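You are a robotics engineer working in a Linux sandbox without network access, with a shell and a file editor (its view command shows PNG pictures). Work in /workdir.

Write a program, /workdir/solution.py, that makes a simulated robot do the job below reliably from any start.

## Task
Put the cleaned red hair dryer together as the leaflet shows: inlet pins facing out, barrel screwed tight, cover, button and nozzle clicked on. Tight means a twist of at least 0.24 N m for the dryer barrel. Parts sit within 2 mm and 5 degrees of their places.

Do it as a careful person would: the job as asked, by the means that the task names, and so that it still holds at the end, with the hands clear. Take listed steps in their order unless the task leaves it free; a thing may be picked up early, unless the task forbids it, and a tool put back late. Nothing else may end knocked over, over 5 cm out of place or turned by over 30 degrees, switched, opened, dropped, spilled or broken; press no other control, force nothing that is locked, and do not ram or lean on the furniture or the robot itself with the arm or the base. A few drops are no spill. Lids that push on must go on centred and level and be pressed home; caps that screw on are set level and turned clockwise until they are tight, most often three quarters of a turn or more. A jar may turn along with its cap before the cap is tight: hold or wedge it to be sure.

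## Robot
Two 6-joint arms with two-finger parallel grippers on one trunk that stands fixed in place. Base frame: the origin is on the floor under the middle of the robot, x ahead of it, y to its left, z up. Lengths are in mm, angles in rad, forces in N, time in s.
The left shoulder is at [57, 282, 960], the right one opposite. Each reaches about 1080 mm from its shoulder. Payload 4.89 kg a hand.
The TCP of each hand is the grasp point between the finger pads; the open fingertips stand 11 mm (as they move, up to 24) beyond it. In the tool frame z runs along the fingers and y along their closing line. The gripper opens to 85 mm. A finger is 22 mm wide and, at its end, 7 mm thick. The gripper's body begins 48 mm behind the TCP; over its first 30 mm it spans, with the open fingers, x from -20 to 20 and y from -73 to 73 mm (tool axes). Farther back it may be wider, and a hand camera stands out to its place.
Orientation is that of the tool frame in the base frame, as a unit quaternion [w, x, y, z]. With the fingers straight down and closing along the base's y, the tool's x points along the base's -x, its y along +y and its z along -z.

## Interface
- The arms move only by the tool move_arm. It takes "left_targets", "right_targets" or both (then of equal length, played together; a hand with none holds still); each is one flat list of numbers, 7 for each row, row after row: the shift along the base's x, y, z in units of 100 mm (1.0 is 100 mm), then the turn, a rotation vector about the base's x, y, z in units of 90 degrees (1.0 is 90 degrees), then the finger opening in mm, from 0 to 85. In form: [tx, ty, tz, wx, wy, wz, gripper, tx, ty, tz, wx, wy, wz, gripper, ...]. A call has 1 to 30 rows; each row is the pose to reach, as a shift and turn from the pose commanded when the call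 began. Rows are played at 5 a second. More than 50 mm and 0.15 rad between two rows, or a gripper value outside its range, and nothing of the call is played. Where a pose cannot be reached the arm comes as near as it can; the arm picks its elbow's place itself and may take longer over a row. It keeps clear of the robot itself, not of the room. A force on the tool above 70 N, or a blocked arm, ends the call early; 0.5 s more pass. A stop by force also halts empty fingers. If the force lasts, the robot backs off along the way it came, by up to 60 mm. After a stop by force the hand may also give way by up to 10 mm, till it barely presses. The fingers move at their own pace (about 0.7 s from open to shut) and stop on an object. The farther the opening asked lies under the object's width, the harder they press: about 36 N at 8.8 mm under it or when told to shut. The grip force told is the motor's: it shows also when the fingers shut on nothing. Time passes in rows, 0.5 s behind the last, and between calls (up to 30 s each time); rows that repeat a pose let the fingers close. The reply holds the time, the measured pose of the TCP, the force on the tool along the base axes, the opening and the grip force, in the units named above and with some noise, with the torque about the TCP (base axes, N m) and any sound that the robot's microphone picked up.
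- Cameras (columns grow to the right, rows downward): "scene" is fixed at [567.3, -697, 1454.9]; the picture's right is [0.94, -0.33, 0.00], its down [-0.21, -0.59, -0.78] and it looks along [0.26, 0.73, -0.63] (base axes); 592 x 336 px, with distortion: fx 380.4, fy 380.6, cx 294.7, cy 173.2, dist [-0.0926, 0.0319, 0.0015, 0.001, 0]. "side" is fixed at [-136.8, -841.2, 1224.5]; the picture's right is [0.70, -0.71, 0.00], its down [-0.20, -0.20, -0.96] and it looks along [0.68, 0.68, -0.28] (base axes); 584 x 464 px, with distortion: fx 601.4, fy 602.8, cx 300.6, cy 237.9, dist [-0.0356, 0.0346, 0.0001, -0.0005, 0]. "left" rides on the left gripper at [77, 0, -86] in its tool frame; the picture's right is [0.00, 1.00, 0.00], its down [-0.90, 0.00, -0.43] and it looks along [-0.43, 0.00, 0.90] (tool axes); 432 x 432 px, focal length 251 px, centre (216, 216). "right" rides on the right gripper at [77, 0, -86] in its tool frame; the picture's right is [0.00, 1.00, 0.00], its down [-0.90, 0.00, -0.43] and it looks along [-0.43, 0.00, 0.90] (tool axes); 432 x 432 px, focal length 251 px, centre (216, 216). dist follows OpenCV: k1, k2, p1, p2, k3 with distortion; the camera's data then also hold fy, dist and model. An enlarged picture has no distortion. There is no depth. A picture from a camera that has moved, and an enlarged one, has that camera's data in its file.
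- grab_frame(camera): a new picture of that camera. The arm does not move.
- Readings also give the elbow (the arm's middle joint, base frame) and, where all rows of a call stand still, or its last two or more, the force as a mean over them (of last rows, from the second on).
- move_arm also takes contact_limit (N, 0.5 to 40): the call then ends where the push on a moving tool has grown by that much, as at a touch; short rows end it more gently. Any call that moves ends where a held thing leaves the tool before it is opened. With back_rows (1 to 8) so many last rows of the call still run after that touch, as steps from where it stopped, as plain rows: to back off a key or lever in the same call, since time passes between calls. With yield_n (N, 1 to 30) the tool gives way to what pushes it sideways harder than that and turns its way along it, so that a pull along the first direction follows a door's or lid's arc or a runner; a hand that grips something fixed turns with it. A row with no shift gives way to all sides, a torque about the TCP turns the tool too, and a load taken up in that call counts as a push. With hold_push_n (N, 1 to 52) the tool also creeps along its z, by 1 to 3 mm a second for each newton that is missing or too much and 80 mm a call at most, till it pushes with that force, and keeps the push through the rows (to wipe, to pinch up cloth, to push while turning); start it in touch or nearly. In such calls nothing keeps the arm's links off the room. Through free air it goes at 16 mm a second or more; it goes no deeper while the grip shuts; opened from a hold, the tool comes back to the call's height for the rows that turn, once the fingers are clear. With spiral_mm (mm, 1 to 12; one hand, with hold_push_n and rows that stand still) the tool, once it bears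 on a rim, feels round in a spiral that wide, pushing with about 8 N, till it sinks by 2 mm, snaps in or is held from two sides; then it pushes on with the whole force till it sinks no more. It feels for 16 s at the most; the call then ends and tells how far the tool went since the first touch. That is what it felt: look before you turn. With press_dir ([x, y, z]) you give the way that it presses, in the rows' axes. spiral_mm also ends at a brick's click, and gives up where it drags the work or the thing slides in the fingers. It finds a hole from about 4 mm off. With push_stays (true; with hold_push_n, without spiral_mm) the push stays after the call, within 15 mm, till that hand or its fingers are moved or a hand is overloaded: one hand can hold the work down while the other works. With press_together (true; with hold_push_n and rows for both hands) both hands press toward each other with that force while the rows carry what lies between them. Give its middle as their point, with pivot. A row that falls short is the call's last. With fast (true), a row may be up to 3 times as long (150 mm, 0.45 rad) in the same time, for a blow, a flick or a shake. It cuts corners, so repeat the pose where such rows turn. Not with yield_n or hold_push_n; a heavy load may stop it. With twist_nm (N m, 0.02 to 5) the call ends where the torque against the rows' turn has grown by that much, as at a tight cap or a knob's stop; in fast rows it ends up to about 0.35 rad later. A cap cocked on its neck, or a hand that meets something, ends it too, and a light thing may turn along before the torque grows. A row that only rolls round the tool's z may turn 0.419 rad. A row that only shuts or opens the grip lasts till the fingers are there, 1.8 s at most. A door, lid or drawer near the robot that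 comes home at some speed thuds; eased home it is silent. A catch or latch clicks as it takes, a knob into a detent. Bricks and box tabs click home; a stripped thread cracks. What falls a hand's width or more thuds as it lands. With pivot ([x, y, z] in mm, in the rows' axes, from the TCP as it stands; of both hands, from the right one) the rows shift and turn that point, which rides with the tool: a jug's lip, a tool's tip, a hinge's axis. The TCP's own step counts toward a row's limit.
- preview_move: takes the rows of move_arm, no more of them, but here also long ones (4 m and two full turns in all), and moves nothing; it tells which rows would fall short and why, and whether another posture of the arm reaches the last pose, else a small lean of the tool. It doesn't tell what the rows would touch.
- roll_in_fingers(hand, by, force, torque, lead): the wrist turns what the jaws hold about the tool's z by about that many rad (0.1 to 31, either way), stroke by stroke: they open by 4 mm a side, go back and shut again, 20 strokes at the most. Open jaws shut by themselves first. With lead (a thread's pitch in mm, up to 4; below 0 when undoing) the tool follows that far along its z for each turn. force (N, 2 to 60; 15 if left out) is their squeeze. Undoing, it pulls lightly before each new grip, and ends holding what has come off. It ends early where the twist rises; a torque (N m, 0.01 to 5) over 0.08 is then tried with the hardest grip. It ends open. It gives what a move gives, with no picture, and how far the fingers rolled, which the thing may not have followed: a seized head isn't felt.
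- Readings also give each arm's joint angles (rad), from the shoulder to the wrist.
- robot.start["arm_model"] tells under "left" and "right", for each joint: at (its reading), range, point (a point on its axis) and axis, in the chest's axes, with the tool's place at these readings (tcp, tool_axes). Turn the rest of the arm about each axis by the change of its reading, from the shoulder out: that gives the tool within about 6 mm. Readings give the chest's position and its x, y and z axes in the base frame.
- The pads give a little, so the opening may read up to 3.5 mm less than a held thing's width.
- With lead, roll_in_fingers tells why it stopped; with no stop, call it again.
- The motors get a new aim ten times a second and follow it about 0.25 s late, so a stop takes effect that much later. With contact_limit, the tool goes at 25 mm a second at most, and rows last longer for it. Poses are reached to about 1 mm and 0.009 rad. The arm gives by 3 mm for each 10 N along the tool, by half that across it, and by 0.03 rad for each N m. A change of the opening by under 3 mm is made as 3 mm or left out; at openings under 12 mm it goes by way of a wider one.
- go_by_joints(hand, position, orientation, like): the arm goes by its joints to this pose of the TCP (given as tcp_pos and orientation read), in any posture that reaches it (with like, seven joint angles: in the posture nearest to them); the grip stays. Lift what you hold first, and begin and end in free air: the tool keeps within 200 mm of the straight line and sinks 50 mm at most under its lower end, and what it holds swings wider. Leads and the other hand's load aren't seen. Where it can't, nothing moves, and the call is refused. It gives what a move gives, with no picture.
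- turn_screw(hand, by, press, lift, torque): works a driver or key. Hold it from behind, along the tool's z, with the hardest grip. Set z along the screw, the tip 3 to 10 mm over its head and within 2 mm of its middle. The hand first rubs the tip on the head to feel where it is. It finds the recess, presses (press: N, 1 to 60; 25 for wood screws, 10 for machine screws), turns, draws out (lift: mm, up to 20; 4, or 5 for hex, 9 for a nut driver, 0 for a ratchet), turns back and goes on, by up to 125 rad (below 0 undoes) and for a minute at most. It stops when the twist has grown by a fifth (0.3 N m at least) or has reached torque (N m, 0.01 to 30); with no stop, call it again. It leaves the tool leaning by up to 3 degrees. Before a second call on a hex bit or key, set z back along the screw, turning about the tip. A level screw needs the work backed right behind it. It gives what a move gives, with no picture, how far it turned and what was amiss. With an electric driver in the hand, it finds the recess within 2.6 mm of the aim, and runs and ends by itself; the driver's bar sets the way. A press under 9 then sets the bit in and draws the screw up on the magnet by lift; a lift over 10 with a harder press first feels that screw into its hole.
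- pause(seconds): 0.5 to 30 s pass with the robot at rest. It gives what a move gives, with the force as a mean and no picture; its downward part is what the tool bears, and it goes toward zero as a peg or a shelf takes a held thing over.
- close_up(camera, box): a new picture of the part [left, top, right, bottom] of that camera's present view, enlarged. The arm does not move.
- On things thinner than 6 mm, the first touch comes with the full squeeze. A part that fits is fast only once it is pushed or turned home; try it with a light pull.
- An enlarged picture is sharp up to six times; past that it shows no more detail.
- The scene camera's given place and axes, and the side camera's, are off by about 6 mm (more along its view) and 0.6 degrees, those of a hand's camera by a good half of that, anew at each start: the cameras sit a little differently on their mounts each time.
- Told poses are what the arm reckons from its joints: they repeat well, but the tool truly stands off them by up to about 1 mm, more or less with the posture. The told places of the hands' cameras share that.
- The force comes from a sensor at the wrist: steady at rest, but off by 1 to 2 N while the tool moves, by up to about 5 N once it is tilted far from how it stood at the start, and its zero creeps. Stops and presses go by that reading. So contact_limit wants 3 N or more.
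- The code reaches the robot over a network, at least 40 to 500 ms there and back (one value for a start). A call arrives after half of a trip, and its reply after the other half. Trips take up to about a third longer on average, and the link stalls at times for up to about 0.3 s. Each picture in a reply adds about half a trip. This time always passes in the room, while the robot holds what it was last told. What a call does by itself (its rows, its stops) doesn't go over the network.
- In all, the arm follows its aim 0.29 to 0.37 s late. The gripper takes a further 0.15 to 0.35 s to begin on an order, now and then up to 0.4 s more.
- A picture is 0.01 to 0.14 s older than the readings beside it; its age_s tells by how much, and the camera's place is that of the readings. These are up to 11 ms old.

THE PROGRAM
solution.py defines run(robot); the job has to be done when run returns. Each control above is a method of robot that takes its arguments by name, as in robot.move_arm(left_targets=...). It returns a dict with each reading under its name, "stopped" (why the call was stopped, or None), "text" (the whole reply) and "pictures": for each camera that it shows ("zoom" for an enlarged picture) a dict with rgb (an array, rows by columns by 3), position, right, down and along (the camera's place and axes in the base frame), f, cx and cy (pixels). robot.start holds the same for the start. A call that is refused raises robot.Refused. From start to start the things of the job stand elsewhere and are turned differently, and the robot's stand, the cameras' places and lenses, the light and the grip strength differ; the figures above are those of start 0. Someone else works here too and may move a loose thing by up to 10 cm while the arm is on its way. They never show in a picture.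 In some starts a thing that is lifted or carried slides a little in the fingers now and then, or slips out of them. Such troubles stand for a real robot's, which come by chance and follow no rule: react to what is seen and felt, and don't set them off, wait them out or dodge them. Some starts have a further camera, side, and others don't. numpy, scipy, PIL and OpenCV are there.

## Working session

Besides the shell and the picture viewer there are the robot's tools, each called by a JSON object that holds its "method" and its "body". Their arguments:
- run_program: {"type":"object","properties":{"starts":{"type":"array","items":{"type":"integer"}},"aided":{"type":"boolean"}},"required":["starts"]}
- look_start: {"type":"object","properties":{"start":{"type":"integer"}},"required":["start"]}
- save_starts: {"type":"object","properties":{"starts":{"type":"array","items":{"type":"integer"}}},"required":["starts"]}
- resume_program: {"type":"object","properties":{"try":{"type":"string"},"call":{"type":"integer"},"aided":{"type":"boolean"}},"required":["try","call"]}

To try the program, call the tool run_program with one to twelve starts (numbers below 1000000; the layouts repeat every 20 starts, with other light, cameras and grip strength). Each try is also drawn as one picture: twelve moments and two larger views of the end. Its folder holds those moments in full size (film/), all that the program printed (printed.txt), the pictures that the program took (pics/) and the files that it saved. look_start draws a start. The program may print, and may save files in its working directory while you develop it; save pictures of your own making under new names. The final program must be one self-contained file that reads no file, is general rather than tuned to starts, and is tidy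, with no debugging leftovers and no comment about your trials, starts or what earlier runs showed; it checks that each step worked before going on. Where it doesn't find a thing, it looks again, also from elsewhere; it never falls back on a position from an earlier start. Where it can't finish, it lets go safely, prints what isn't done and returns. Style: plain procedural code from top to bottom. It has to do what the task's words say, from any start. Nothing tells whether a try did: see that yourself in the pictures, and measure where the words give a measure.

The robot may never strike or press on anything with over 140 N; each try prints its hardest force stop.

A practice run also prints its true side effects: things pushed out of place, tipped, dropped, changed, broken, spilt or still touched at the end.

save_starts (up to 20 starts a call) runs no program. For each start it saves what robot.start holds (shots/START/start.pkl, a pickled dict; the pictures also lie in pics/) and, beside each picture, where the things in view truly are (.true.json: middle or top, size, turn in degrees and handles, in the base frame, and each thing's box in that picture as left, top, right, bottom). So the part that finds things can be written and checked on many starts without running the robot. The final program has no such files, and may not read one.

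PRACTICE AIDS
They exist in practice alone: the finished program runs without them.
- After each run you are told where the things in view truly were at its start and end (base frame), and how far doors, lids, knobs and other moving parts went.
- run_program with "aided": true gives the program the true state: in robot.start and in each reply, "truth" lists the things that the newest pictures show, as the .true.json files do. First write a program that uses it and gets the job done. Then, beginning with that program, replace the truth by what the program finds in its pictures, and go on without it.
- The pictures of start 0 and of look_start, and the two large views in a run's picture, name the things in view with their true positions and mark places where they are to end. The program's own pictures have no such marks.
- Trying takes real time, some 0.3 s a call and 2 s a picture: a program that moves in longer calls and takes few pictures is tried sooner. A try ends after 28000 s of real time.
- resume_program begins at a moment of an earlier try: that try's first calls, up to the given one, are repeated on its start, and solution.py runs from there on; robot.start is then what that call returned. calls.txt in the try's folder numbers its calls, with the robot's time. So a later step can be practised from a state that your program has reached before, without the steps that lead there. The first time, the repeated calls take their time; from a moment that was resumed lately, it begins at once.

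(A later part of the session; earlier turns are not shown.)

```bash
cd /workdir; cat src/70_plan.py src/75_look.py
```

```text
# ---------------------------------------------------------------- choosing grasps

def room_for_hand(name, grasp, width):
    """Whether the part leaves room for the hand when that holds it in this pose (given in the part's frame)."""
    points = apply(inv(grasp), MODELS[name]["skin"])
    across, beyond = np.abs(points[:, 0]), points[:, 2] - tip_length(width)
    alongside = (across < 12) & (beyond < 1) & (across + beyond < 9.6)
    boxes = gripper_boxes(width)[2:, :, None]
    inside = np.all((points > boxes[:, 0] + 0.5) & (points < boxes[:, 1] - 0.5), axis=2)
    return not inside.any() and np.all(np.abs(points[alongside, 1]) < width / 2 + 0.8)


@lru_cache(None)
def grasps(name):
    """All ways to hold the part: the tool's pose in its frame, the width, how poor the hold is, if it can be fitted."""
    is_round, found = PARTS[name]["folds"] == 0, []
    for order, p in enumerate(PARTS[name]["pinches"]):
        swings = range(0, 181 if is_round else 360, 10)
        ways = [(0, d, k, True) for k, d in enumerate(p["fitting"])]
        ways += [(swing, d, k, False) for swing in swings for k, d in enumerate(p["depths"])]
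        for swing, depth, rank, fitting in ways:
            along = apply(turn(p["axis"], swing), -Z if p["axis"][2] == 0 else X)
            pose = shift(*p["anchor"] + (depth - tip_length(p["width"])) * along)
            pose[:3, :3] = np.stack([np.cross(p["axis"], along), p["axis"], along], 1)
            if fitting or room_for_hand(name, pose, p["width"]):
                found += [dict(pose=turn(Z, yaw) @ pose @ turn(Z, flip), width=p["width"], fitting=fitting,
                               reach=tip_length(p["width"]) - depth, cost=0.6 * rank + 0.3 * min(order, 2))
                          for yaw in range(0, 360 if is_round else 1, 10) for flip in (0, 180)[:2 - (is_round and not swing)]]
    return found


def strain(hand, tool):
    """A small cost for poses near the ends of the arm's reach or its wrist's roll; None if out of reach."""
    arm = posture(hand, tool)
    return arm and abs(arm["roll"]) / 250 + max(0, arm["span"] - 770) / 40


def best_opening(hand, tool, width, maps):
    """The opening that leaves most room on the way in to a grasp, and that room; 0 if there is none."""
    best = 0, 0
    if clearance(hand, tool, width, maps):
        for gap in (7, 4.5, 2.5):
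            opening = min(85, width + 2 * gap)
            if gap > best[1]:
                room = min(clearance(hand, tool @ shift(z=-back), opening, maps) for back in (0, 12, 25, 40))
                best = max(best, (opening, min(room, gap)), key=lambda option: option[1])
    return best


def seat_poses(name):
    """The part's equal poses in its seat, centred on the part that takes it."""
    base, seat = PARTS[name]["base"], WHERE["housing"] @ PARTS[name]["seat"]
    if base in PARTS:
        seat[:2, 3] = (WHERE[base] @ inv(PARTS[base]["seat"]) @ PARTS[name]["seat"])[:2, 3]
    return [seat @ turn(Z, yaw) for yaw in np.arange(0, 360, 360 / (PARTS[name]["folds"] or 24))]


def rise_over_seat(name, seat):
    """How far the part has to be over its seat to be clear of what is already assembled."""
    points = skin_of(name, seat)[::4]
    heights = relief(loose_parts())[2]
    under = np.concatenate([seat[:3, 3] + share * (points - seat[:3, 3]) for share in (1, 0.5, 0.1)])
    return max(0.0, float(heights[cells(under)].max() - points[:, 2].min()))


def choose_seat(hand, name, held, width, rise, maps):
    """Of the part's equal seats, the one that the hand gets it into best: (cost, turn about its axis), or None."""
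    options = []
    for k, seat in enumerate(seat_poses(name)):
        tool = shift(z=PARTS[name]["drop"]) @ seat @ inv(held)
        costs = [strain(hand, shift(z=up) @ tool) for up in (0, rise + 20)]
        if None not in costs:
            side_on = abs(tool[:3, 0] @ WHERE["housing"][:3, 0]) * (PARTS[name]["folds"] == 0)
            options.append((max(costs) + 0.3 * side_on, k, tool))
    return next(((cost, k) for cost, k, tool in sorted(options, key=lambda o: o[0])
                 if clearance(hand, tool, width + 10, maps) >= 4), None)


def plan_fitting(name, without=()):
    """The best hand, grasp and opening to take the part in and put it straight into its seat; None if none will do."""
    maps, loose_maps = relief([name, *without]), relief([name, *without, *ASSEMBLED])
    rise, seating, best = rise_over_seat(name, seat_poses(name)[0]), {}, None
    for grasp, hand in product([g for g in grasps(name) if g["fitting"]], HANDS):
        tool = WHERE[name] @ grasp["pose"]
        effort = strain(hand, tool)
        if effort is None or angle(tool[:3, 2], -Z) > 60:
            continue
        key = hand, (grasp["pose"][2, 3] if PARTS[name]["folds"] == 0 else id(grasp))
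        if key not in seating:
            seating[key] = choose_seat(hand, name, inv(grasp["pose"]), grasp["width"], rise, loose_maps)
        if seating[key] is None or (best and grasp["cost"] + effort + seating[key][0] > best["cost"]):
            continue
        opening, room = best_opening(hand, tool, grasp["width"], maps)
        cost = grasp["cost"] + effort + seating[key][0] + 7 / max(room, 1e-3) - 1
        if room and (best is None or cost < best["cost"]):
            best = dict(cost=cost, name=name, hand=hand, grasp=grasp, approach=grasp["pose"], opening=opening, rest=None)
    return best


def free_spots(hand, without):
    """Level, free places within easy reach of this hand and of the left one, which reaches all seats; best first."""
    points, heights = grid_points()[::2, ::2], relief(without)[0][::2, ::2]
    floor = ground(points)
    uneven = cv2.morphologyEx(floor.astype(np.float32), cv2.MORPH_GRADIENT, np.ones((3, 3))) > 1
    level, free = (cv2.distanceTransform(mask.astype(np.uint8), cv2.DIST_L2, 3) * 2 * CELL
                   for mask in (~uneven, np.abs(heights - floor) < 1))
    merit = np.minimum(free, 100) - np.linalg.norm((points - WHERE["housing"][:3, 3])[..., :2], axis=2) / 12
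    for arm in (hand, "left"):
        reach = np.linalg.norm((points - shoulder(arm))[..., :2], axis=2)
        merit -= 2 * np.maximum(0, reach - 850) + np.maximum(0, 620 - reach)
    merit[(level < 42) | (free < 45)] = -np.inf
    spots = []
    while len(spots) < 5 and merit.max() > -np.inf:
        at = np.unravel_index(merit.argmax(), merit.shape)
        spots.append(points[at] + floor[at] * Z)
        merit[np.linalg.norm(points - points[at], axis=2) < 60] = -np.inf
    return spots


def choose_spot(hand, name, held, width, rest, spots, maps):
    """A pose in which the hand can stand the part down as it should rest; None if there is none."""
    middle = apply(rest, MODELS[name]["corners"].mean(0))
    for spot in spots:
        poses = [settled(MODELS[name], shift(*spot) @ turn(Z, yaw) @ shift(*-middle) @ rest) for yaw in range(0, 360, 20)]
        options = [(strain(hand, pose @ inv(held)), k) for k, pose in enumerate(poses)]
        for _, k in sorted((effort + 0.5 * poses[k][0, 2], k) for effort, k in options if effort is not None):
            tool = shift(z=1) @ poses[k] @ inv(held)
            away = [tool, tool @ shift(z=-40), shift(z=50) @ tool]
            if clearance(hand, tool, width, maps) and min(clearance(hand, t, width + 14, maps) for t in away) >= 7:
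                return poses[k]
    return None


def rests_from(name, grasp):
    """The ways the part may be stood down from this grasp, each with a cost: upright, nearer to that, or as it lies."""
    up = WHERE[name][2, :3]
    tilt, options = angle(up, Z), [(0, np.eye(4))]
    for stop, sign in product(PARTS[name]["stops"], (1, -1)):
        rest = turn(grasp["pose"][:3, 1], sign * stop)
        if stop < tilt - 40 and angle(rest[:3, 2], Z) > 10:
            options.append((4 + stop / 12, rest))
    return options + [(16, align(up, Z))] * int(tilt > 45)


def plan_standing(name, without=()):
    """The best way to take the part and stand it down on a free spot, upright or nearer to that; None if none."""
    maps, spots = relief([name, *without]), {hand: free_spots(hand, [name, *without]) for hand in HANDS}
    options, places, best = [], {}, None
    for grasp, skew in product(grasps(name), (0, 6, -6) if PARTS[name]["folds"] else (0,)):
        approach = grasp["pose"] @ about(grasp["reach"] * Z, turn(X, skew)) if skew else grasp["pose"]
        tool = WHERE[name] @ approach
        if tool[2, 2] < -0.4 and abs(tool[2, 1]) < 0.5:
            for cost, rest in rests_from(name, grasp):
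                leans = np.degrees(np.arccos(np.clip([-tool[2, 2], -(rest @ grasp["pose"])[2, 2]], -1, 1)))
                if leans[1] < 78:
                    cost += grasp["cost"] + leans @ leans / 1500 + 3 * abs(tool[2, 1]) + abs(skew) / 4
                    options.append((cost, grasp, approach, rest))
    for (cost, grasp, approach, rest), hand in product(sorted(options, key=lambda o: o[0]), HANDS):
        tool = WHERE[name] @ approach
        effort = strain(hand, tool)
        if effort is None or (best and cost + effort > best["cost"]):
            continue
        opening, room = best_opening(hand, tool, grasp["width"], maps)
        cost += effort + 7 / max(room, 1e-3) - 1
        if room and (best is None or cost < best["cost"]):
            key = hand, *(rest @ grasp["pose"])[2].round(2), grasp["width"], rest[2, 2]
            if key not in places:
                places[key] = choose_spot(hand, name, inv(grasp["pose"]), grasp["width"], rest, spots[hand], maps)
            if places[key] is not None:
                best = dict(cost=cost, name=name, hand=hand, grasp=grasp, approach=approach, opening=opening, rest=rest)
    return best


def plan_next(name, may_fit):
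    """The next move toward fitting the part: fitting it, standing it up, or clearing away a part that is in the way."""
    middles = {n: middle_of(n) for n in loose_parts()}
    places = middles.pop(name), seat_poses(name)[0][:3, 3]
    distance = {n: min(np.linalg.norm((middle - place)[:2]) for place in places) for n, middle in middles.items()}
    neighbours = sorted((n for n in distance if distance[n] < 150), key=distance.get)
    for planner in (plan_fitting, plan_standing) if may_fit else (plan_standing,):
        plan = planner(name)
        for count in range(1, len(neighbours) + 1):
            if plan is None and planner(name, neighbours[:count]):
                plan = plan_standing(neighbours[count - 1])
        if plan:
            return plan
    return None


# ---------------------------------------------------------------- finding the housing and the parts

SEARCH_ORDER = ("dryer barrel", "handle cover", "lint filter", "fan switch", "heat switch", "dryer nozzle", "dryer motor",
                "heater coil", "heat sleeve", "front grille", "hair guard", "fan wheel", "cord inlet", "cool button")
MEASURED = set()  # the loose parts whose poses come from close pictures
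REFUTED = {name: [] for name in PARTS}  # places where a part seemed to be from afar, but not from close by


def close_view(name, rays, facing=None):
    """A picture of a thing from another side than the rays so far; its ray is added to them."""
    points = skin_of(name)
    hands = HANDS if middle_of(name)[1] > 0 else HANDS[::-1]
    for hand in hands:
        found = viewpoint(hand, points, rays, [name], facing)
        if found:
            travel(hand, found[0], 85)
            rays.append(found[1])
            return picture_of(hand, points, 22)
    raise Trouble(f"no camera gets a view of the {name}")


def move_assembly(change):
    for name in ASSEMBLED:
        WHERE[name] = change @ WHERE[name]


def find_housing():
    """Searches for the housing from above, and measures it from close by."""
    for hand, y in (("left", 100), ("left", 250), ("right", -50), ("right", -200)):
        pose, score = search("housing", [overview(hand, over_table(y))])
        if score < 0.2:
            continue
        move_assembly(levelled(pose) @ inv(WHERE.setdefault("housing", levelled(pose))))
        rays = []
        views = [close_view("housing", rays) for _ in range(2)]
        others = screens_of("housing", WHERE["housing"])
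        pose = levelled(fit(MODELS["housing"], WHERE["housing"], views, others, stiff=LEVEL))
        if agreement(MODELS["housing"], pose, views, others) > 0.3:
            return move_assembly(pose @ inv(WHERE["housing"]))
    raise Trouble("the housing is not seen")


def survey(attempt):
    """Pictures of the whole work area from above; each attempt takes them from other places."""
    aside = shift(*((0, 0), (-60, -60), (35, -30))[attempt % 3])
    rows = [("left", y) for y in (-20, 140, 300)] + [("right", y) for y in (-180, -340, -500)]
    return [overview(hand, aside @ over_table(WHERE["housing"][1, 3] + y)) for hand, y in rows]


def find_parts(views):
    """Checks the loose parts' noted places in the pictures, and searches for all parts that are not there."""
    for name in loose_parts():
        for view in views:
            evidence(view, in_place([name]))
        pose = fit(MODELS[name], WHERE[name], views, screens_of(name, WHERE[name]), (1.2, 0.8), (3,) * 6)
        if rated(name, pose, views) < 0.3:
            forget(name)
    for name in SEARCH_ORDER:
        if name not in WHERE:
            pose, score = search(name, views, avoid=REFUTED[name])
            if score > 0.22:
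                WHERE[name] = pose


def forget(name):
    WHERE.pop(name, None)
    MEASURED.discard(name)


def best_pose(name, views):
    """The pose near the noted one that goes best with close pictures, and how well it does."""
    model, others = MODELS[name], screens_of(name, WHERE[name])
    found, _ = search(name, views, middle_of(name), 55, tries=6)

    def best_fit(starts, widths):
        poses = [fit(model, start, views, others, widths) for start in starts if start is not None]
        return max(poses, key=lambda pose: rated(name, pose, views, widths[-1]))

    pose = best_fit([WHERE[name], found], (3, 1.6, 0.8))
    for _ in range(3):
        before, pose = pose, best_fit([pose @ alike for alike in PARTS[name]["alike"]], (1.0, 0.6, 0.4))
        if np.abs(apply(pose, model["corners"]) - apply(before, model["corners"])).max() < 1:
            break
    if angle(pose[:3, 2], Z) < 10:
        level = fit(model, about(middle_of(name, pose), align(pose[:3, 2], Z)) @ pose, views, others, (1, 0.6, 0.4), LEVEL)
        if agreement(model, level, views, others) > 0.95 * agreement(model, pose, views, others):
            pose = levelled(level)
    return pose, agreement(model, pose, views, others)


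def sign_normal(name, pose):
    return pose[:3, :3] @ PARTS[name]["sign"][0]["normals"][0, 0]


def sign_strength(name, pose, views):
    """The contrast across the rim of the part's sign where this pose has it; None if no picture looks at that face."""
    sign, normal, heights = PARTS[name]["sign"][0], sign_normal(name, pose), relief([name])[0]
    points, across = apply(pose, sign["points"]), np.cross(sign["tangents"] @ pose[:3, :3].T, normal)
    contrasts = []
    for view in views:
        ray = view["eye"][:3, 3] - points[0]
        if unit(ray) @ normal > 0.4 and in_sight(view["eye"][:3, 3], points, heights) > 0.9 and not screened(view, points).any():
            grey = np.log(cv2.GaussianBlur(view["rgb"].mean(2), (0, 0), 0.25 * view["f"] / np.linalg.norm(ray)) + 8)
            profile = sample(grey, pixels(view, np.array([points + d * across for d in (-1.8, -0.6, 0.6, 1.8)])))
            contrasts.append(float(np.mean(np.abs(np.dot((0.5, -1.5, 1.5, -0.5), profile)))))  # a step, not a slope
    return max(contrasts, default=None)


def right_way_round(name, pose, views):
    """The pose that has the part's sign on the right face; and, if that is still open, the side to look from next."""
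    poses = [pose @ way for way in PARTS[name]["sign"][1]]
    shown = [sign_strength(name, way, views) for way in poses]
    strongest, likeliest = max(((s or 0.0, way) for s, way in zip(shown, poses)), key=lambda option: option[0])
    unseen = sorted((way for s, way in zip(shown, poses) if s is None), key=lambda way: -sign_normal(name, way)[2])
    if strongest > 0.25 or not unseen:
        return likeliest, None
    if sign_normal(name, unseen[0])[2] > -0.6:
        return unseen[0], sign_normal(name, unseen[0])
    return (likeliest if strongest > 0.1 else unseen[0]), None


def inspect(name):
    """Measures a loose part from two sides or more. Gives the pictures, and whether it is known which way round it is."""
    rays, facing = [], None
    views = [close_view(name, rays)]
    while len(views) < 5:
        views.append(close_view(name, rays, facing))
        pose, sure = best_pose(name, views)
        if sure < (0.25 if len(views) == 2 else 0.3):
            if name not in MEASURED:
                REFUTED[name] = REFUTED[name][-1:] + [middle_of(name)]
            forget(name)
            raise Trouble(f"the {name} is not where it was")
        if PARTS[name]["sign"]:
            pose, facing = right_way_round(name, pose, views)
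        if name == "cord inlet" and pose[2, 2] < -0.1:  # its top and its bottom are the same
            pose = pose @ about(13 * Z, turn(X, 180))
        WHERE[name] = pose
        if facing is None and (sure > 0.45 or len(views) > 2):
            break
    MEASURED.add(name)
    return views, facing is None
```

```bash
cd /workdir; cat src/80_handle.py src/90_main.py dev/log.py
```

```text
# ---------------------------------------------------------------- handling parts

SQUEEZE = 9.0  # how far under a part's width the fingers are told to close
TIGHT, PITCH = 0.35, 4.0  # the twist for the barrel in N m, and its thread's lead


def gripping(hand):
    return reading(hand, "width") > OPENING[hand] + 3


def check_grip(hand):
    if hand in HELD and not gripping(hand):
        raise Trouble(f"the {HELD[hand][0]} has slipped out of the fingers")


def feel_way(hand, goal, step=3.0, limit=4.0):
    """Goes toward the goal till the hand meets something; gives how far short of the goal it stopped."""
    way = unit(goal[:3, 3] - AIM[hand][:3, 3])
    play(hand, line(AIM[hand], goal, step), contact_limit=limit)
    check_grip(hand)
    return float((goal[:3, 3] - tool_pose(hand)[:3, 3]) @ way)


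def move_straight(hand, goal, step=8.0):
    follow(hand, line(AIM[hand], goal, step))


def withdraw(hand, distance=45.0):
    """Draws the hand back along its fingers."""
    play(hand, line(AIM[hand], tool_pose(hand) @ shift(z=-distance), 8))


def take(plan, views):
    """Goes over the part, looks once more, grips it and lifts it."""
    name, hand, grasp = plan["name"], plan["hand"], plan["grasp"]
    model, others = MODELS[name], screens_of(name, WHERE[name])
    travel(hand, WHERE[name] @ plan["approach"] @ shift(z=-40), plan["opening"])
    view = picture_of(hand, skin_of(name))
    pose = fit(model, WHERE[name], views + [view] * 3, others, (1.2, 0.7, 0.4), (0.02,) * 3 + (100, 100, 0.5))
    if agreement(model, pose, [view], others, 0.7) < 0.2:
        raise Trouble(f"the {name} is no longer under the fingers")
    WHERE[name] = pose
    move_straight(hand, pose @ plan["approach"] @ shift(z=-36))
    if feel_way(hand, pose @ plan["approach"], 4) > 3:
        raise Trouble(f"the fingers met something on their way to the {name}")
    set_fingers(hand, grasp["width"] - SQUEEZE)
    if abs(reading(hand, "width") - grasp["width"] + 0.5) > 3.5:
        set_fingers(hand, plan["opening"])
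        raise Trouble(f"the fingers did not close on the {name}")
    held = inv(tool_pose(hand)) @ pose @ plan["approach"] @ inv(grasp["pose"])
    HELD[hand] = name, shift(y=(inv(grasp["pose"]) - held)[1, 3]) @ held
    forget(name)
    move_straight(hand, raised(hand, AIM[hand], AIM[hand][2, 3] + 22), 6)


def measure_held(hand):
    """Measures how the part sits in the fingers, where it may have swung or slid."""
    check_grip(hand)
    name, pose = HELD[hand]
    model, tool = MODELS[name], tool_pose(hand)
    view = seen_in(tool, picture_of(hand, skin_of(name, tool @ pose), 12))
    best, sure = pose, 0.25
    for k, (slide, swing) in enumerate([(0, 0), *product((0, 3, 8), (0, 8, -8, 16, -16, 26, -26))]):
        start = shift(z=slide) @ about((tip_length(OPENING[hand]) - 8) * Z, turn(Y, swing)) @ pose
        found = fit(model, start, [view], widths=(3, 2) * (k > 0) + (1.1, 0.6, 0.4, 0.3), stiff=(0.3, 0.3, 0.3, 3, 0.3, 1))
        score = agreement(model, found, [view]) * (0.93 if k else 1)
        sure, best = max((sure, best), (score, found), key=lambda option: option[0])
        if sure > 0.62:
            break
    HELD[hand] = name, best


def measure_base(hand):
    """Measures, past the held part, just where the part that is to take it stands."""
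    name, held = HELD[hand]
    base = PARTS[name]["base"]
    others = screens_of(base, WHERE[base]) + [(MODELS[name], tool_pose(hand) @ held)]
    view = picture_of(hand, skin_of(base))
    pose = levelled(fit(MODELS[base], WHERE[base], [view], others, (1.5, 0.8, 0.4), (0.5, 0.5, 30, 1e6, 1e6, 1)))
    if agreement(MODELS[base], pose, [view], others) < 0.2:
        return False
    if base == "housing":
        move_assembly(pose @ inv(WHERE[base]))
    else:
        WHERE[base] = pose
    return True


def let_go(hand, extra=10.0):
    name, pose = HELD.pop(hand)
    WHERE[name] = tool_pose(hand) @ pose
    set_fingers(hand, float(reading(hand, "width")) + extra)


def stand_down(hand, rest):
    """Sets what the hand holds down on a free spot, turned as rest says."""
    measure_held(hand)
    (name, held), width = HELD[hand], float(reading(hand, "width"))
    pose = choose_spot(hand, name, held, width, rest, free_spots(hand, []), relief())
    if pose is None:
        raise Trouble(f"there is no free spot for the {name}")
    travel(hand, shift(z=14) @ pose @ inv(held))
    measure_held(hand)
    if feel_way(hand, shift(z=-3) @ pose @ inv(HELD[hand][1]), 2) > 10:
        raise Trouble(f"something is in the way of the {name}")
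    let_go(hand, 14)
    withdraw(hand)


def press(hand, force, rows=10, **options):
    play(hand, [AIM[hand]] * rows, hold_push_n=force, press_dir=[0, 0, -1], **options)


def lower_in(hand, seat):
    """Lowers the held part into its seat by feel; gives whether it got as deep as the fingers can take it."""
    name, held = HELD[hand]
    joint, snug, drop = (PARTS[name][key] for key in ("joint", "snug", "drop"))
    home = seat @ inv(held)

    def height():
        return tool_pose(hand)[2, 3] - home[2, 3]

    feel_way(hand, shift(z=drop - 3) @ home)
    if height() > snug + 1.2:
        press(hand, 15, 3, spiral_mm=3)
        check_grip(hand)
        home[:2, 3] = tool_pose(hand)[:2, 3]
    if height() > snug + 1.5:
        return False
    if joint == "push":
        feel_way(hand, shift(z=drop) @ home, 2, 30)
    if joint == "click":
        feel_way(hand, shift(z=-13) @ home, 2, 40)
    play(hand, [shift(z=0.3) @ tool_pose(hand)] * 2)
    return True


def touch_top(hand, name, force=0.0):
    """Touches the top of a part in its seat, first pressing on it with the force; gives how far it stands too high."""
    point, opening = PARTS[name]["top"]
    down = about(AIM[hand][:3, 3], align(AIM[hand][:3, 2], -Z)) @ AIM[hand]
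    home = placed(down, apply(seat_poses(name)[0], point) + tip_length(opening) * Z)
    over = shift(z=max(0.0, skin_of(name)[:, 2].max() - apply(seat_poses(name)[0], point)[2]) + 6) @ home
    move_straight(hand, shift(z=max(0.0, over[2, 3] - tool_pose(hand)[2, 3])) @ tool_pose(hand))
    follow(hand, line(AIM[hand], over, 8) + [over] * 3, opening)
    if feel_way(hand, shift(z=-5) @ home, 2) > 1 and force:
        press(hand, force)
        move_straight(hand, shift(z=4) @ tool_pose(hand), 4)
        feel_way(hand, shift(z=-5) @ home, 2)
    excess = tool_pose(hand)[2, 3] - home[2, 3]
    WHERE[name] = placed(levelled(WHERE[name]), seat_poses(name)[0][:3, 3] + excess * Z)
    move_straight(hand, over)
    return excess


def turn_barrel(hand, name, sense):
    """Turns the barrel stroke by stroke, on (1) or off (-1); gives whether the twist has risen to tight."""
    place = PARTS[name]["pinches"][0]
    down = about(AIM[hand][:3, 3], align(AIM[hand][:3, 2], -Z)) @ AIM[hand]
    tool = placed(down, (*seat_poses(name)[0][:2, 3], WHERE[name][2, 3] + place["anchor"][2] + 12))
    set_fingers(hand, place["width"] + 12)
    move_straight(hand, tool)
    for _ in range(3):
        reply = act("roll_in_fingers", hand=hand, by=8 * sense, force=30, torque=TIGHT + (sense < 0), lead=PITCH * sense)
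        if reply["stopped"]:
            break
    AIM[hand] = tool_pose(hand)
    set_fingers(hand, place["width"] + 12)
    move_straight(hand, tool)
    return "torque asked" in str(reply["stopped"])


def make_fast(hand, name):
    """Finishes the joint of a part that was just let go in its seat; gives whether it now sits right."""
    joint = PARTS[name]["joint"]
    if joint == "screw":
        if turn_barrel(hand, name, 1) and abs(touch_top(hand, name)) < 1.8:
            return True
        turn_barrel(hand, name, -1)
        return False
    for force in dict(loose=(0, 15), push=(25, 45), click=(0, 45, 52))[joint]:
        excess = touch_top(hand, name, force)
        clicked = any("snap" in sound or "click" in sound for sound in LINK["heard"])
        if excess < -3 or excess > 6 + PARTS[name]["snug"]:
            break
        if excess < 1.6 and (joint != "click" or clicked or (force == 52 and excess < 1)):
            return True
    return False


def pins_face_out(name):
    pose = WHERE[name]
    view = close_view(name, [], sign_normal(name, pose))
    pose = fit(MODELS[name], pose, [view], screens_of(name, pose), (1.2, 0.7, 0.4), (0.5, 0.5, 30, 1e6, 1e6, 3))
    return (sign_strength(name, pose, [view]) or 0.0) > 0.25 and angle(sign_normal(name, pose), WHERE["housing"][:3, 0]) < 10


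def fit_in(hand):
    """Carries the held part over its seat, measures both, lowers it in, makes it fast and checks it."""
    name, width = HELD[hand][0], float(reading(hand, "width"))
    rise = rise_over_seat(name, seat_poses(name)[0])
    choice = choose_seat(hand, name, HELD[hand][1], width, rise, relief(ASSEMBLED))
    if choice is None:
        raise Trouble(f"the {hand} arm does not get the {name} to its seat")

    def goal(height):
        return shift(z=height) @ seat_poses(name)[choice[1]] @ inv(HELD[hand][1])

    for attempt in range(3):
        aside = [goal(rise + 20) @ shift(x=-d) for d in (40 - 10 * attempt, 15)]
        travel(hand, next((pose for pose in aside if posture(hand, pose)), goal(rise + 20)))
        measure_held(hand)
        if angle(goal(0)[:3, 2], -Z) > 14 or not posture(hand, goal(rise + 4)):
            raise Trouble(f"the {name} has swung in the fingers")
        if not measure_base(hand) and attempt:
            raise Trouble(f"the seat of the {name} is not where it was")
        follow(hand, line(AIM[hand], goal(rise + 12), 15) + line(goal(rise + 12), goal(rise + 4), 4))
        LINK["heard"].clear()
        if lower_in(hand, seat_poses(name)[choice[1]]):
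            break
        move_straight(hand, shift(z=goal(rise + 15)[2, 3] - AIM[hand][2, 3]) @ AIM[hand])
    else:
        raise Trouble(f"the {name} does not go into its seat")
    let_go(hand, 8)
    if not make_fast(hand, name) or (name == "cord inlet" and not pins_face_out(name)):
        raise Trouble(f"the {name} does not sit right")
    WHERE[name] = placed(WHERE[name], seat_poses(name)[0][:3, 3])
    ASSEMBLED.append(name)


def empty_hand(hand):
    """Sets down whatever the hand still holds, as gently as it can be done, and lifts the hand into free air."""
    if hand in HELD and gripping(hand):
        play(hand, line(AIM[hand], raised(hand, AIM[hand], AIM[hand][2, 3] + 30), 8))
        as_held = align((tool_pose(hand) @ HELD[hand][1])[2, :3], Z)
        for rest in (np.eye(4), as_held):
            try:
                return stand_down(hand, rest)
            except Trouble as trouble:
                print(trouble)
        if gripping(hand):
            play(hand, line(AIM[hand], placed(AIM[hand], (*AIM[hand][:2, 3], ROOM["table"])), 10), contact_limit=5)
            let_go(hand)
    HELD.pop(hand, None)
    if AIM[hand][2, 3] < ROOM["table"] + 200:
        withdraw(hand, 35)
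        play(hand, line(AIM[hand], raised(hand, AIM[hand], ROOM["table"] + 200), 15))


# ---------------------------------------------------------------- the job

def retry(step, times):
    """Runs a step till it goes through, with empty hands before each new try; gives whether it did."""
    for attempt in range(times):
        try:
            if step(attempt):
                return True
        except Trouble as trouble:
            print(trouble)
            for hand in HANDS:
                empty_hand(hand)
    return False


def get_bearings(attempt):
    """Calibrates the hands' cameras, and finds the housing, the parts and what stands round them."""
    WHERE.clear()
    for hand in HANDS:
        travel(hand, shift(-40 * attempt) @ over_table(250 * side(hand)), 85)
        calibrate(hand)
    find_housing()
    ROOM["table"] = WHERE["housing"][2, 3] - BOARD_THICKNESS
    views = survey(attempt)
    map_room(views)
    find_parts(views)
    return True


def look_for_missing():
    """Surveys the table anew, from place after place, while a part's whereabouts are not known."""
    for attempt in range(3):
        if all(name in WHERE for name in PARTS):
            break
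        find_parts(survey(attempt))


def neighbours_of(name, gap):
    points = skin_of(name)[::20, :2]
    return [other for other in loose_parts() if other != name
            and np.linalg.norm(points[:, None] - skin_of(other)[::20, :2], axis=2).min() < gap]


def advance(name):
    """Makes the next move toward fitting the part; gives whether it is in."""
    look_for_missing()
    if name not in WHERE:
        raise Trouble(f"the {name} is not to be seen")
    for other in neighbours_of(name, 30):
        if other not in MEASURED:
            inspect(other)
    views, way_known = inspect(name)
    plan = plan_next(name, way_known)
    if plan and plan["name"] != name:
        views, _ = inspect(plan["name"])
        plan = plan_standing(plan["name"])
    if plan is None:
        raise Trouble(f"the fingers have no way to take the {name}")
    take(plan, views)
    if plan["rest"] is None:
        fit_in(plan["hand"])
    else:
        stand_down(plan["hand"], plan["rest"])
    return name in ASSEMBLED


def park_hands(_):
    for hand in HANDS:
        travel(hand, parked(hand), 85)
    return True


def run(robot):
    LINK.update(robot=robot, reading=dict(robot.start))
    for hand in HANDS:
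        AIM[hand], OPENING[hand] = tool_pose(hand), 85.0
    if retry(get_bearings, 3):
        for name in PARTS:
            if not retry(lambda _: advance(name), 10):
                break
    retry(park_hands, 2)
    left_over = [name for name in PARTS if name not in ASSEMBLED]
    print("Not done: " + ", ".join(left_over) if left_over else "The hair dryer is put together.")

# ---- dev logging
import pickle, sys, time, traceback
np.set_printoptions(precision=2,suppress=True,linewidth=170)
CALLS=[0]; VIEWS=[]; DEPTH=[0]
def fmt(p): return f"{p[:3,3].round(1)} z{p[:3,2]} y{heading(p[:3,0]):.1f}"
def say(*a): print(f"{CALLS[0]:3d} {float(LINK['reading'].get('t',0)):5.0f}"+' '*DEPTH[0],*a)
_act=act
def act(control,**a):
    r=_act(control,**a); CALLS[0]+=1
    if r.get('stopped') and 'force on the tool changed' not in r['stopped'] or r.get('heard'): say('  !',control,(r.get('stopped') or '')[:110],'heard',r.get('heard'))
    if control=='roll_in_fingers': say('  roll',r.get('fingers rolled'),r.get('strokes'))
    if 'spiral_mm' in a: say('  spiral',' | '.join(r['text'].split('chest axes')[1].split('\n')[1:])[:200])
    return r
_photograph=photograph
def photograph(hand,box):
    v=_photograph(hand,box); v['tool'],v['width'],v['hand'],v['call']=tool_pose(hand),float(reading(hand,'width')),hand,CALLS[0]
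    VIEWS.append(v); del VIEWS[:-6]
    RECORD.append(dict({k:v[k] for k in ('eye','f','centre','tool','width','hand','call')},WHERE=dict(WHERE),HELD=dict(HELD),ASSEMBLED=list(ASSEMBLED),table=ROOM['table']))
    return v
RECORD=[]
def snap(tag,items,view):
    im=np.clip(255*(view['rgb']/255)**0.75,0,255).astype(np.uint8).copy()
    for model,pose in items:
        i=outline(model,pose,view['eye'][:3,3]); P=apply(pose,model['points'][i]); P=P[~screened(view,P)]
        for u,v in pixels(view,P): cv2.circle(im,(int(u*4-2),int(v*4-2)),4,(0,255,255),-1,cv2.LINE_AA,2)
    cv2.imwrite(f'o{view["call"]:03d}_{tag.replace(" ","_")}.jpg',im[...,::-1])
STATE=('WHERE','HELD','AIM','OPENING','EYE','ROOM','ASSEMBLED','MEASURED','REFUTED')
def checkpoint():
    import gzip; pickle.dump({k:globals()[k] for k in STATE},gzip.open(f'ck{CALLS[0]}.pkl.gz','wb',1))
def restore(robot,path,call):
    import gzip; LINK.update(robot=robot,reading=dict(robot.start)); CALLS[0]=call
    for k,v in pickle.load(gzip.open(path,'rb')).items():
        globals()[k].clear(); (globals()[k].extend if isinstance(v,list) else globals()[k].update)(v)
def hook(fn,before=None,after=None):
    inner=globals()[fn]
    def outer(*a,**k):
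        if before: before(*a,**k)
        DEPTH[0]+=1
        try: r=inner(*a,**k)
        finally: DEPTH[0]-=1
        if after: after(r,*a,**k)
        return r
    globals()[fn]=outer
LAST={}
def _adv(name): say('==',name); checkpoint()
hook('advance',_adv)
hook('find_housing',after=lambda r: say('housing',fmt(WHERE['housing'])))
hook('calibrate',after=lambda r,h: say('calibrated',h,(inv(CAMERA)@EYE[h])[:3,3]))
hook('search',after=lambda r,name,views,around=None,*a,**k: around is None and say('search',name,None if r[0] is None else fmt(r[0]),round(r[1],2)))
def _best(r,name,views):
    say('pose',name,fmt(r[0]),round(r[1],2))
    for v in views[-2:]: snap('look '+name,[(MODELS[name],r[0])],v)
hook('best_pose',after=_best)
hook('sign_strength',after=lambda r,name,pose,views: r is not None and say('sign',sign_normal(name,pose),round(r,3)))
def _take(plan,views):
    g=plan['grasp']; t=WHERE[plan['name']]@plan['approach']
    say('take',plan['name'],plan['hand'],'w',g['width'],'open',plan['opening'],'tool',fmt(t),'rest',None if plan['rest'] is None else round(angle(plan['rest'][:3,2],Z)),'cost',round(plan['cost'],1))
hook('take',_take)
hook('agreement',after=lambda r,model,pose,views,*a,**k: LAST.update(agree=r,model=model,pose=pose) or (sys._getframe(2).f_code.co_name in ('take','measure_base','find_housing') and (say(sys._getframe(2).f_code.co_name,'sees',fmt(pose),round(r,2)),snap('pre',[(model,pose)],views[0]))))
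def _held(r,hand):
    n,p=HELD[hand]; v=VIEWS[-1]; d=p[:3,3]-LAST['held'][:3,3]
    say('held',fmt(p),'moved',d.round(1),round(angle(p[:3,2],LAST['held'][:3,2]),1),'sure',round(_agree(MODELS[n],v['tool']@p,[v]),2),'w',reading(hand,'width')); snap('held '+n,[(MODELS[n],v['tool']@p)],v)
_agree=agreement
hook('measure_held',lambda hand: LAST.update(held=HELD[hand][1]),_held)
def _feel(r,hand,goal,step=3.,limit=4.):
    at=(inv(WHERE['housing'])@tool_pose(hand)@HELD[hand][1])[:3,3] if hand in HELD else ''
    say('feel',limit,'short',round(r,1),at,'F',reading(hand,'ft_force'))
hook('feel_way',after=_feel)
hook('touch_top',after=lambda r,hand,name,force=0: say('touch',force,'excess',round(r,2)))
hook('stand_down',lambda hand,rest: say('stand down'))
hook('survey',lambda attempt: say('survey',attempt))
hook('empty_hand',lambda hand: (hand in HELD or AIM[hand][2,3]<940) and say('empty',hand,hand in HELD,reading(hand,'width')))
_run=run
def run(robot):
    try:
        if 'RESUME' in globals():
            restore(robot,*RESUME)
            for name in PARTS:
                if name not in ASSEMBLED and not retry(lambda _: advance(name),10): break
                if name==globals().get('UNTIL'): break
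            retry(park_hands,2)
        else: _run(robot)
    except Exception: traceback.print_exc(file=sys.stdout)
    finally: say('END',time.process_time()); pickle.dump(RECORD,open('record.pkl','wb'))
```

```bash
cd /workdir; cat src/30_vision.py src/40_arm.py
```

```text
# ---------------------------------------------------------------- measuring a shape's pose in pictures

LEVEL, FLAT = (0.02, 0.02, 0.02, 1e6, 1e6, 0.02), (0.02, 0.02, 1e6, 1e6, 1e6, 0.02)  # what a fit may not change


def make_view(picture, eye):
    """A picture with its edge strengths, and the pose of the camera that took it (x right, y down, z ahead)."""
    rgb = np.asarray(picture["rgb"], np.float32)
    smooth = cv2.GaussianBlur(np.log(rgb + 12), (0, 0), 1.0)
    gx, gy = (cv2.Sobel(smooth, cv2.CV_32F, dx, 1 - dx, scale=1 / 8) for dx in (1, 0))
    return dict(eye=eye, f=picture["f"], centre=np.array([picture["cx"], picture["cy"]]), rgb=rgb, gx=gx, gy=gy,
                grain=max(0.004, float(np.median(np.linalg.norm(gx, axis=2)))), screens=[])


def seen_in(frame, view):
    """The same view, with its poses given in another frame."""
    back = inv(frame)
    return dict(view, eye=back @ view["eye"], screens=[(model, back @ pose) for model, pose in view["screens"]])


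def pixels(view, points):
    q = apply(inv(view["eye"]), points)
    return view["centre"] + view["f"] * q[..., :2] / np.maximum(q[..., 2:], 1.0)


def in_picture(view, uv, border=3):
    return np.all((uv > border) & (uv < np.array(view["rgb"].shape[1::-1]) - border), axis=-1)


def sample(image, uv):
    """The image's values at an array (rows, columns, 2) of pixel positions."""
    return cv2.remap(image, (uv - 0.5).astype(np.float32), None, cv2.INTER_LINEAR, borderMode=cv2.BORDER_CONSTANT)


def hidden(model, eye, points, slack=1.0):
    """Which points lie behind the model as seen from the eye; all in the model's frame."""
    faces = model["faces"][np.sum(model["face_normals"] * (eye - model["faces"][:, 0]), 1) > 0] - eye
    rays = points - eye
    reach = np.linalg.norm(rays, axis=1)
    rays = rays / reach[:, None]
    sides = np.cross(faces, np.roll(faces, -1, 1))
    ray, face = np.nonzero((rays @ sides[:, 0].T < 0) & (rays @ sides[:, 1].T < 0) & (rays @ sides[:, 2].T < 0))
    normal = sides[face].sum(1)
    depth = np.sum(normal * faces[face, 0], 1) / np.sum(normal * rays[ray], 1)
    result = np.zeros(len(points), bool)
    result[ray[(depth > 0) & (depth < reach[ray] - slack)]] = True
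    return result


def screened(view, points, others=()):
    """Which points are out of the picture, or behind the gripper or other (model, pose) pairs."""
    eye = view["eye"][:3, 3]
    result = ~in_picture(view, pixels(view, points))
    for model, pose in list(view["screens"]) + list(others):
        back = inv(pose)
        result |= hidden(model, apply(back, eye), apply(back, points))
    return result


def outline(model, pose, eye):
    """Indices of the edge samples that show from the eye: creases that face it, and silhouettes."""
    eye = apply(inv(pose), eye)
    facing = np.einsum("ijk,ik->ij", model["normals"], eye - model["points"]) > 0
    i = np.nonzero((facing[:, 0] != facing[:, 1]) | (model["sharp"] & facing[:, 0]))[0]
    lifted = model["points"][i] + 0.25 * unit(model["normals"][i].sum(1))
    return i[~hidden(model, eye, lifted, 0.3)]


def edge_matches(model, pose, view, span, others=()):
    """Looks across each visible model edge, span mm to either side, for edges in the picture.

    Gives the points, the directions of search, the points' weights, and offsets and strengths of what was found.
    """
    eye = view["eye"][:3, 3]
    i = outline(model, pose, eye)
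    i = i[~screened(view, apply(pose, model["points"][i]), others)]
    if len(i) < 5:
        return None
    points, tangents = apply(pose, model["points"][i]), model["tangents"][i] @ pose[:3, :3].T
    across = np.cross(unit(points - eye), tangents)
    weight = model["length"][i] * np.linalg.norm(across, axis=1)
    across = unit(across)
    step = 0.8 * np.linalg.norm(points.mean(0) - eye) / view["f"]
    offsets = np.arange(-int(span / step) - 2, int(span / step) + 3) * step
    uv = pixels(view, points)
    along = unit(pixels(view, points + 0.1 * tangents) - uv)[:, None, :, None]
    line = uv[:, None] + offsets[None, :, None] * (pixels(view, points + 0.1 * across) - uv)[:, None] * 10
    gx, gy = sample(view["gx"], line), sample(view["gy"], line)
    strength = np.linalg.norm(gy * along[:, :, 0] - gx * along[:, :, 1], axis=2)
    askew = np.linalg.norm(gx * along[:, :, 0] + gy * along[:, :, 1], axis=2)
    before, here, after = strength[:, :-2], strength[:, 1:-1], strength[:, 2:]
    peak = (here > before) & (here >= after)
    found = offsets[1:-1] + step * peak * 0.5 * (after - before) / np.maximum(2 * here - before - after, 1e-9)
    clean = peak * np.maximum(0, here - 1.5 * askew[:, 1:-1] - view["grain"])
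    return points, across, weight, found, clean / (clean + 3 * view["grain"])


def pull(match, drift, width):
    """For each point, the offset of the picture's edge that it most likely belongs to, and how sure that is."""
    _, _, weight, found, strength = match
    likely = strength * np.exp(-0.5 * ((found - drift[:, None]) / width) ** 2)
    keen = likely ** 3
    return np.sum(keen * found, 1) / (keen.sum(1) + 1e-12) - drift, weight * likely.max(1)


def agreement(model, pose, views, others=(), width=0.45):
    """The share of the model's visible edges that the pictures confirm."""
    confirmed, total = 0.0, 30.0
    for view in views:
        match = edge_matches(model, pose, view, 3 * width, others)
        if match:
            confirmed += pull(match, np.zeros(len(match[0])), width)[1].sum()
            total += match[2].sum()
    return confirmed / total


def fit(model, pose, views, others=(), widths=(3.0, 1.6, 0.8, 0.4), stiff=(0.02,) * 6):
    """Moves the model till its edges lie on those in the pictures. Stiff holds back shifts and turns (x, y, z)."""
    for width in widths:
        matches = [m for m in (edge_matches(model, pose, v, 3 * width, others) for v in views) if m]
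        if not matches:
            break
        pivot = apply(pose, model["corners"].mean(0))
        levers = [np.hstack([m[1], np.cross(m[0] - pivot, m[1]) / 30]) for m in matches]
        change = np.zeros(6)
        for _ in range(5):
            left, right = np.diag(stiff) * 1.0, -np.multiply(stiff, change)
            for match, lever in zip(matches, levers):
                offset, trust = pull(match, lever @ change, width)
                left += lever.T @ (lever * trust[:, None])
                right += lever.T @ (offset * trust)
            change += np.linalg.solve(left, right)
        pose = shift(*change[:3]) @ about(pivot, spin(change[3:] / 30)) @ pose
    return pose


# ---------------------------------------------------------------- the arms

DOWN = turn(Y, 180)  # fingers straight down, closing along the base's y
CAMERA = shift(77, 0, -86) @ turn(Y, -25.45) @ turn(Z, 90)  # in the tool's frame, as built
EYE = {hand: CAMERA for hand in HANDS}  # the same, as measured
UPPER_ARM, FOREARM, WRIST_OFFSET, WRIST_LINK, HAND_LENGTH = 425.0, 392.0, 134.0, 100.0, 242.0
MAX_SPAN, MAX_ROLL = 809.0, 163.0


def side(hand):
    return 1.0 if hand == "left" else -1.0


def shoulder(hand):
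    return np.array([60.0, 420.0 * side(hand), 960.0])


def posture(hand, tool):
    """Inverse kinematics: the roll joint's angle and the places of elbow and wrist, or None if out of reach."""
    wrist = tool[:3, 3] - HAND_LENGTH * tool[:3, 2] - shoulder(hand)
    distance = np.hypot(wrist[0], wrist[1])
    if distance < 300:
        return None
    swing = np.arctan2(wrist[1], wrist[0]) + side(hand) * np.arcsin(WRIST_OFFSET / distance)
    out, across = np.array([np.cos(swing), np.sin(swing), 0]), np.array([-np.sin(swing), np.cos(swing), 0])
    link = unit(np.cross(tool[:3, 2], across))
    bend = wrist - WRIST_LINK * link
    u, z = bend @ out, bend[2]
    span = np.hypot(u, z)
    roll = heading([-link @ tool[:3, 0], -link @ tool[:3, 1]])
    if not 330 < span < MAX_SPAN or abs(tool[:3, 2] @ across) > 0.9 or abs(roll) > MAX_ROLL or link @ out < -0.1:
        return None
    lift = np.arctan2(z, u) + np.arccos((span ** 2 + UPPER_ARM ** 2 - FOREARM ** 2) / (2 * span * UPPER_ARM))
    elbow = UPPER_ARM * (np.cos(lift) * out + np.sin(lift) * Z)
    forearm_end = u * out + z * Z
    joints = [wrist, bend, forearm_end, 0.7 * forearm_end + 0.3 * elbow, 0.35 * forearm_end + 0.65 * elbow, elbow]
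    return dict(roll=roll, span=span, joints=np.array(joints) + shoulder(hand))


def tip_length(opening):
    """How far the fingertips stand beyond the TCP."""
    return float(np.interp(opening, (14, 28, 42, 55, 70, 85), (24.6, 24.0, 22.6, 20.3, 16.6, 11.6)))


def gripper_boxes(opening):
    """The hand as boxes in the tool's frame: rows of low and high corners, with the two pads first."""
    half, tip = opening / 2, tip_length(opening)
    finger = [((-11, half, tip - 38), (11, half + 6.7, tip)), ((-8, half + 6.7, tip - 44), (8, half + 14, tip - 6)),
              ((-14, half + 2, tip - 58), (14, half + 35, tip - 43))]
    for share in (0.17, 0.5, 0.83):
        y, z = half + 8 + share * (5 - half), tip - 45 - share * (tip + 37)
        finger.append(((-20, y - 10, z - 11), (20, y + 10, z + 11)))
        y, z = half + 28 + share * (38 - half), tip - 52 - share * (22 + tip + 0.25 * opening)
        finger.append(((-14, y - 12, z - 11), (14, y + 9, z + 11)))
    right = np.array(finger, float)
    left = np.sort(right * (1, -1, 1), axis=1)
    body = [((-20, -43, -100), (20, 43, -49)), ((-38, -38, -200), (38, 38, -100)), ((62, -16, -122), (103, 16, -83)),
            ((38, -6, -132), (62, 6, -105)), ((-58, -20, -128), (-28, 20, -84))]
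    return np.concatenate([right[:1], left[:1], right[1:], left[1:], body])


@lru_cache(None)
def gripper_cloud(opening):
    """Points on the hand's outside, and the height each should keep over things."""
    points, height = [], []
    for k, (low, high) in enumerate(gripper_boxes(opening)):
        steps = np.ceil((high - low) / (4 if k < 2 else 9)).astype(int) + 1
        grid = np.stack(np.meshgrid(*[np.linspace(a, b, n) for a, b, n in zip(low, high, steps)]), -1).reshape(-1, 3)
        grid = grid[np.any(np.isclose(grid, low) | np.isclose(grid, high), axis=1)]
        if k < 2:  # the pads' tips are chamfered
            grid[:, 0] *= np.where(grid[:, 2] > high[2] - 1, 0.75, 1)
        points.append(grid)
        height.append(np.clip((tip_length(opening) - grid[:, 2]) / 8, 0.8, 8))
    return np.concatenate(points), np.concatenate(height)


@lru_cache(None)
def gripper_shape(opening):
    """What the hand hides from its own camera."""
    return shape(*[block("black", *zip(low - 0.8, high + 0.8)) for low, high in gripper_boxes(opening)[:-4]], spacing=20)



def open_pads_shape():
    """The two finger pads at the widest opening, each a rubber face on a backing."""
    face = np.array([(10.93, -25.93), (-10.93, -25.93), (-10.93, 8.31), (-8.02, 11.5), (8.02, 11.5), (10.93, 8.31)])

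    def slab(y0, y1):
        return loft("black", [[(k * x, y, k * z) for x, z in face] for y, k in ((y0, 0), (y0, 1), (y1, 1), (y1, 0))])

    return shape(slab(42.78, 44.31), slab(44.31, 49.44), slab(-44.31, -42.78), slab(-49.44, -44.31), spacing=1.5)
```

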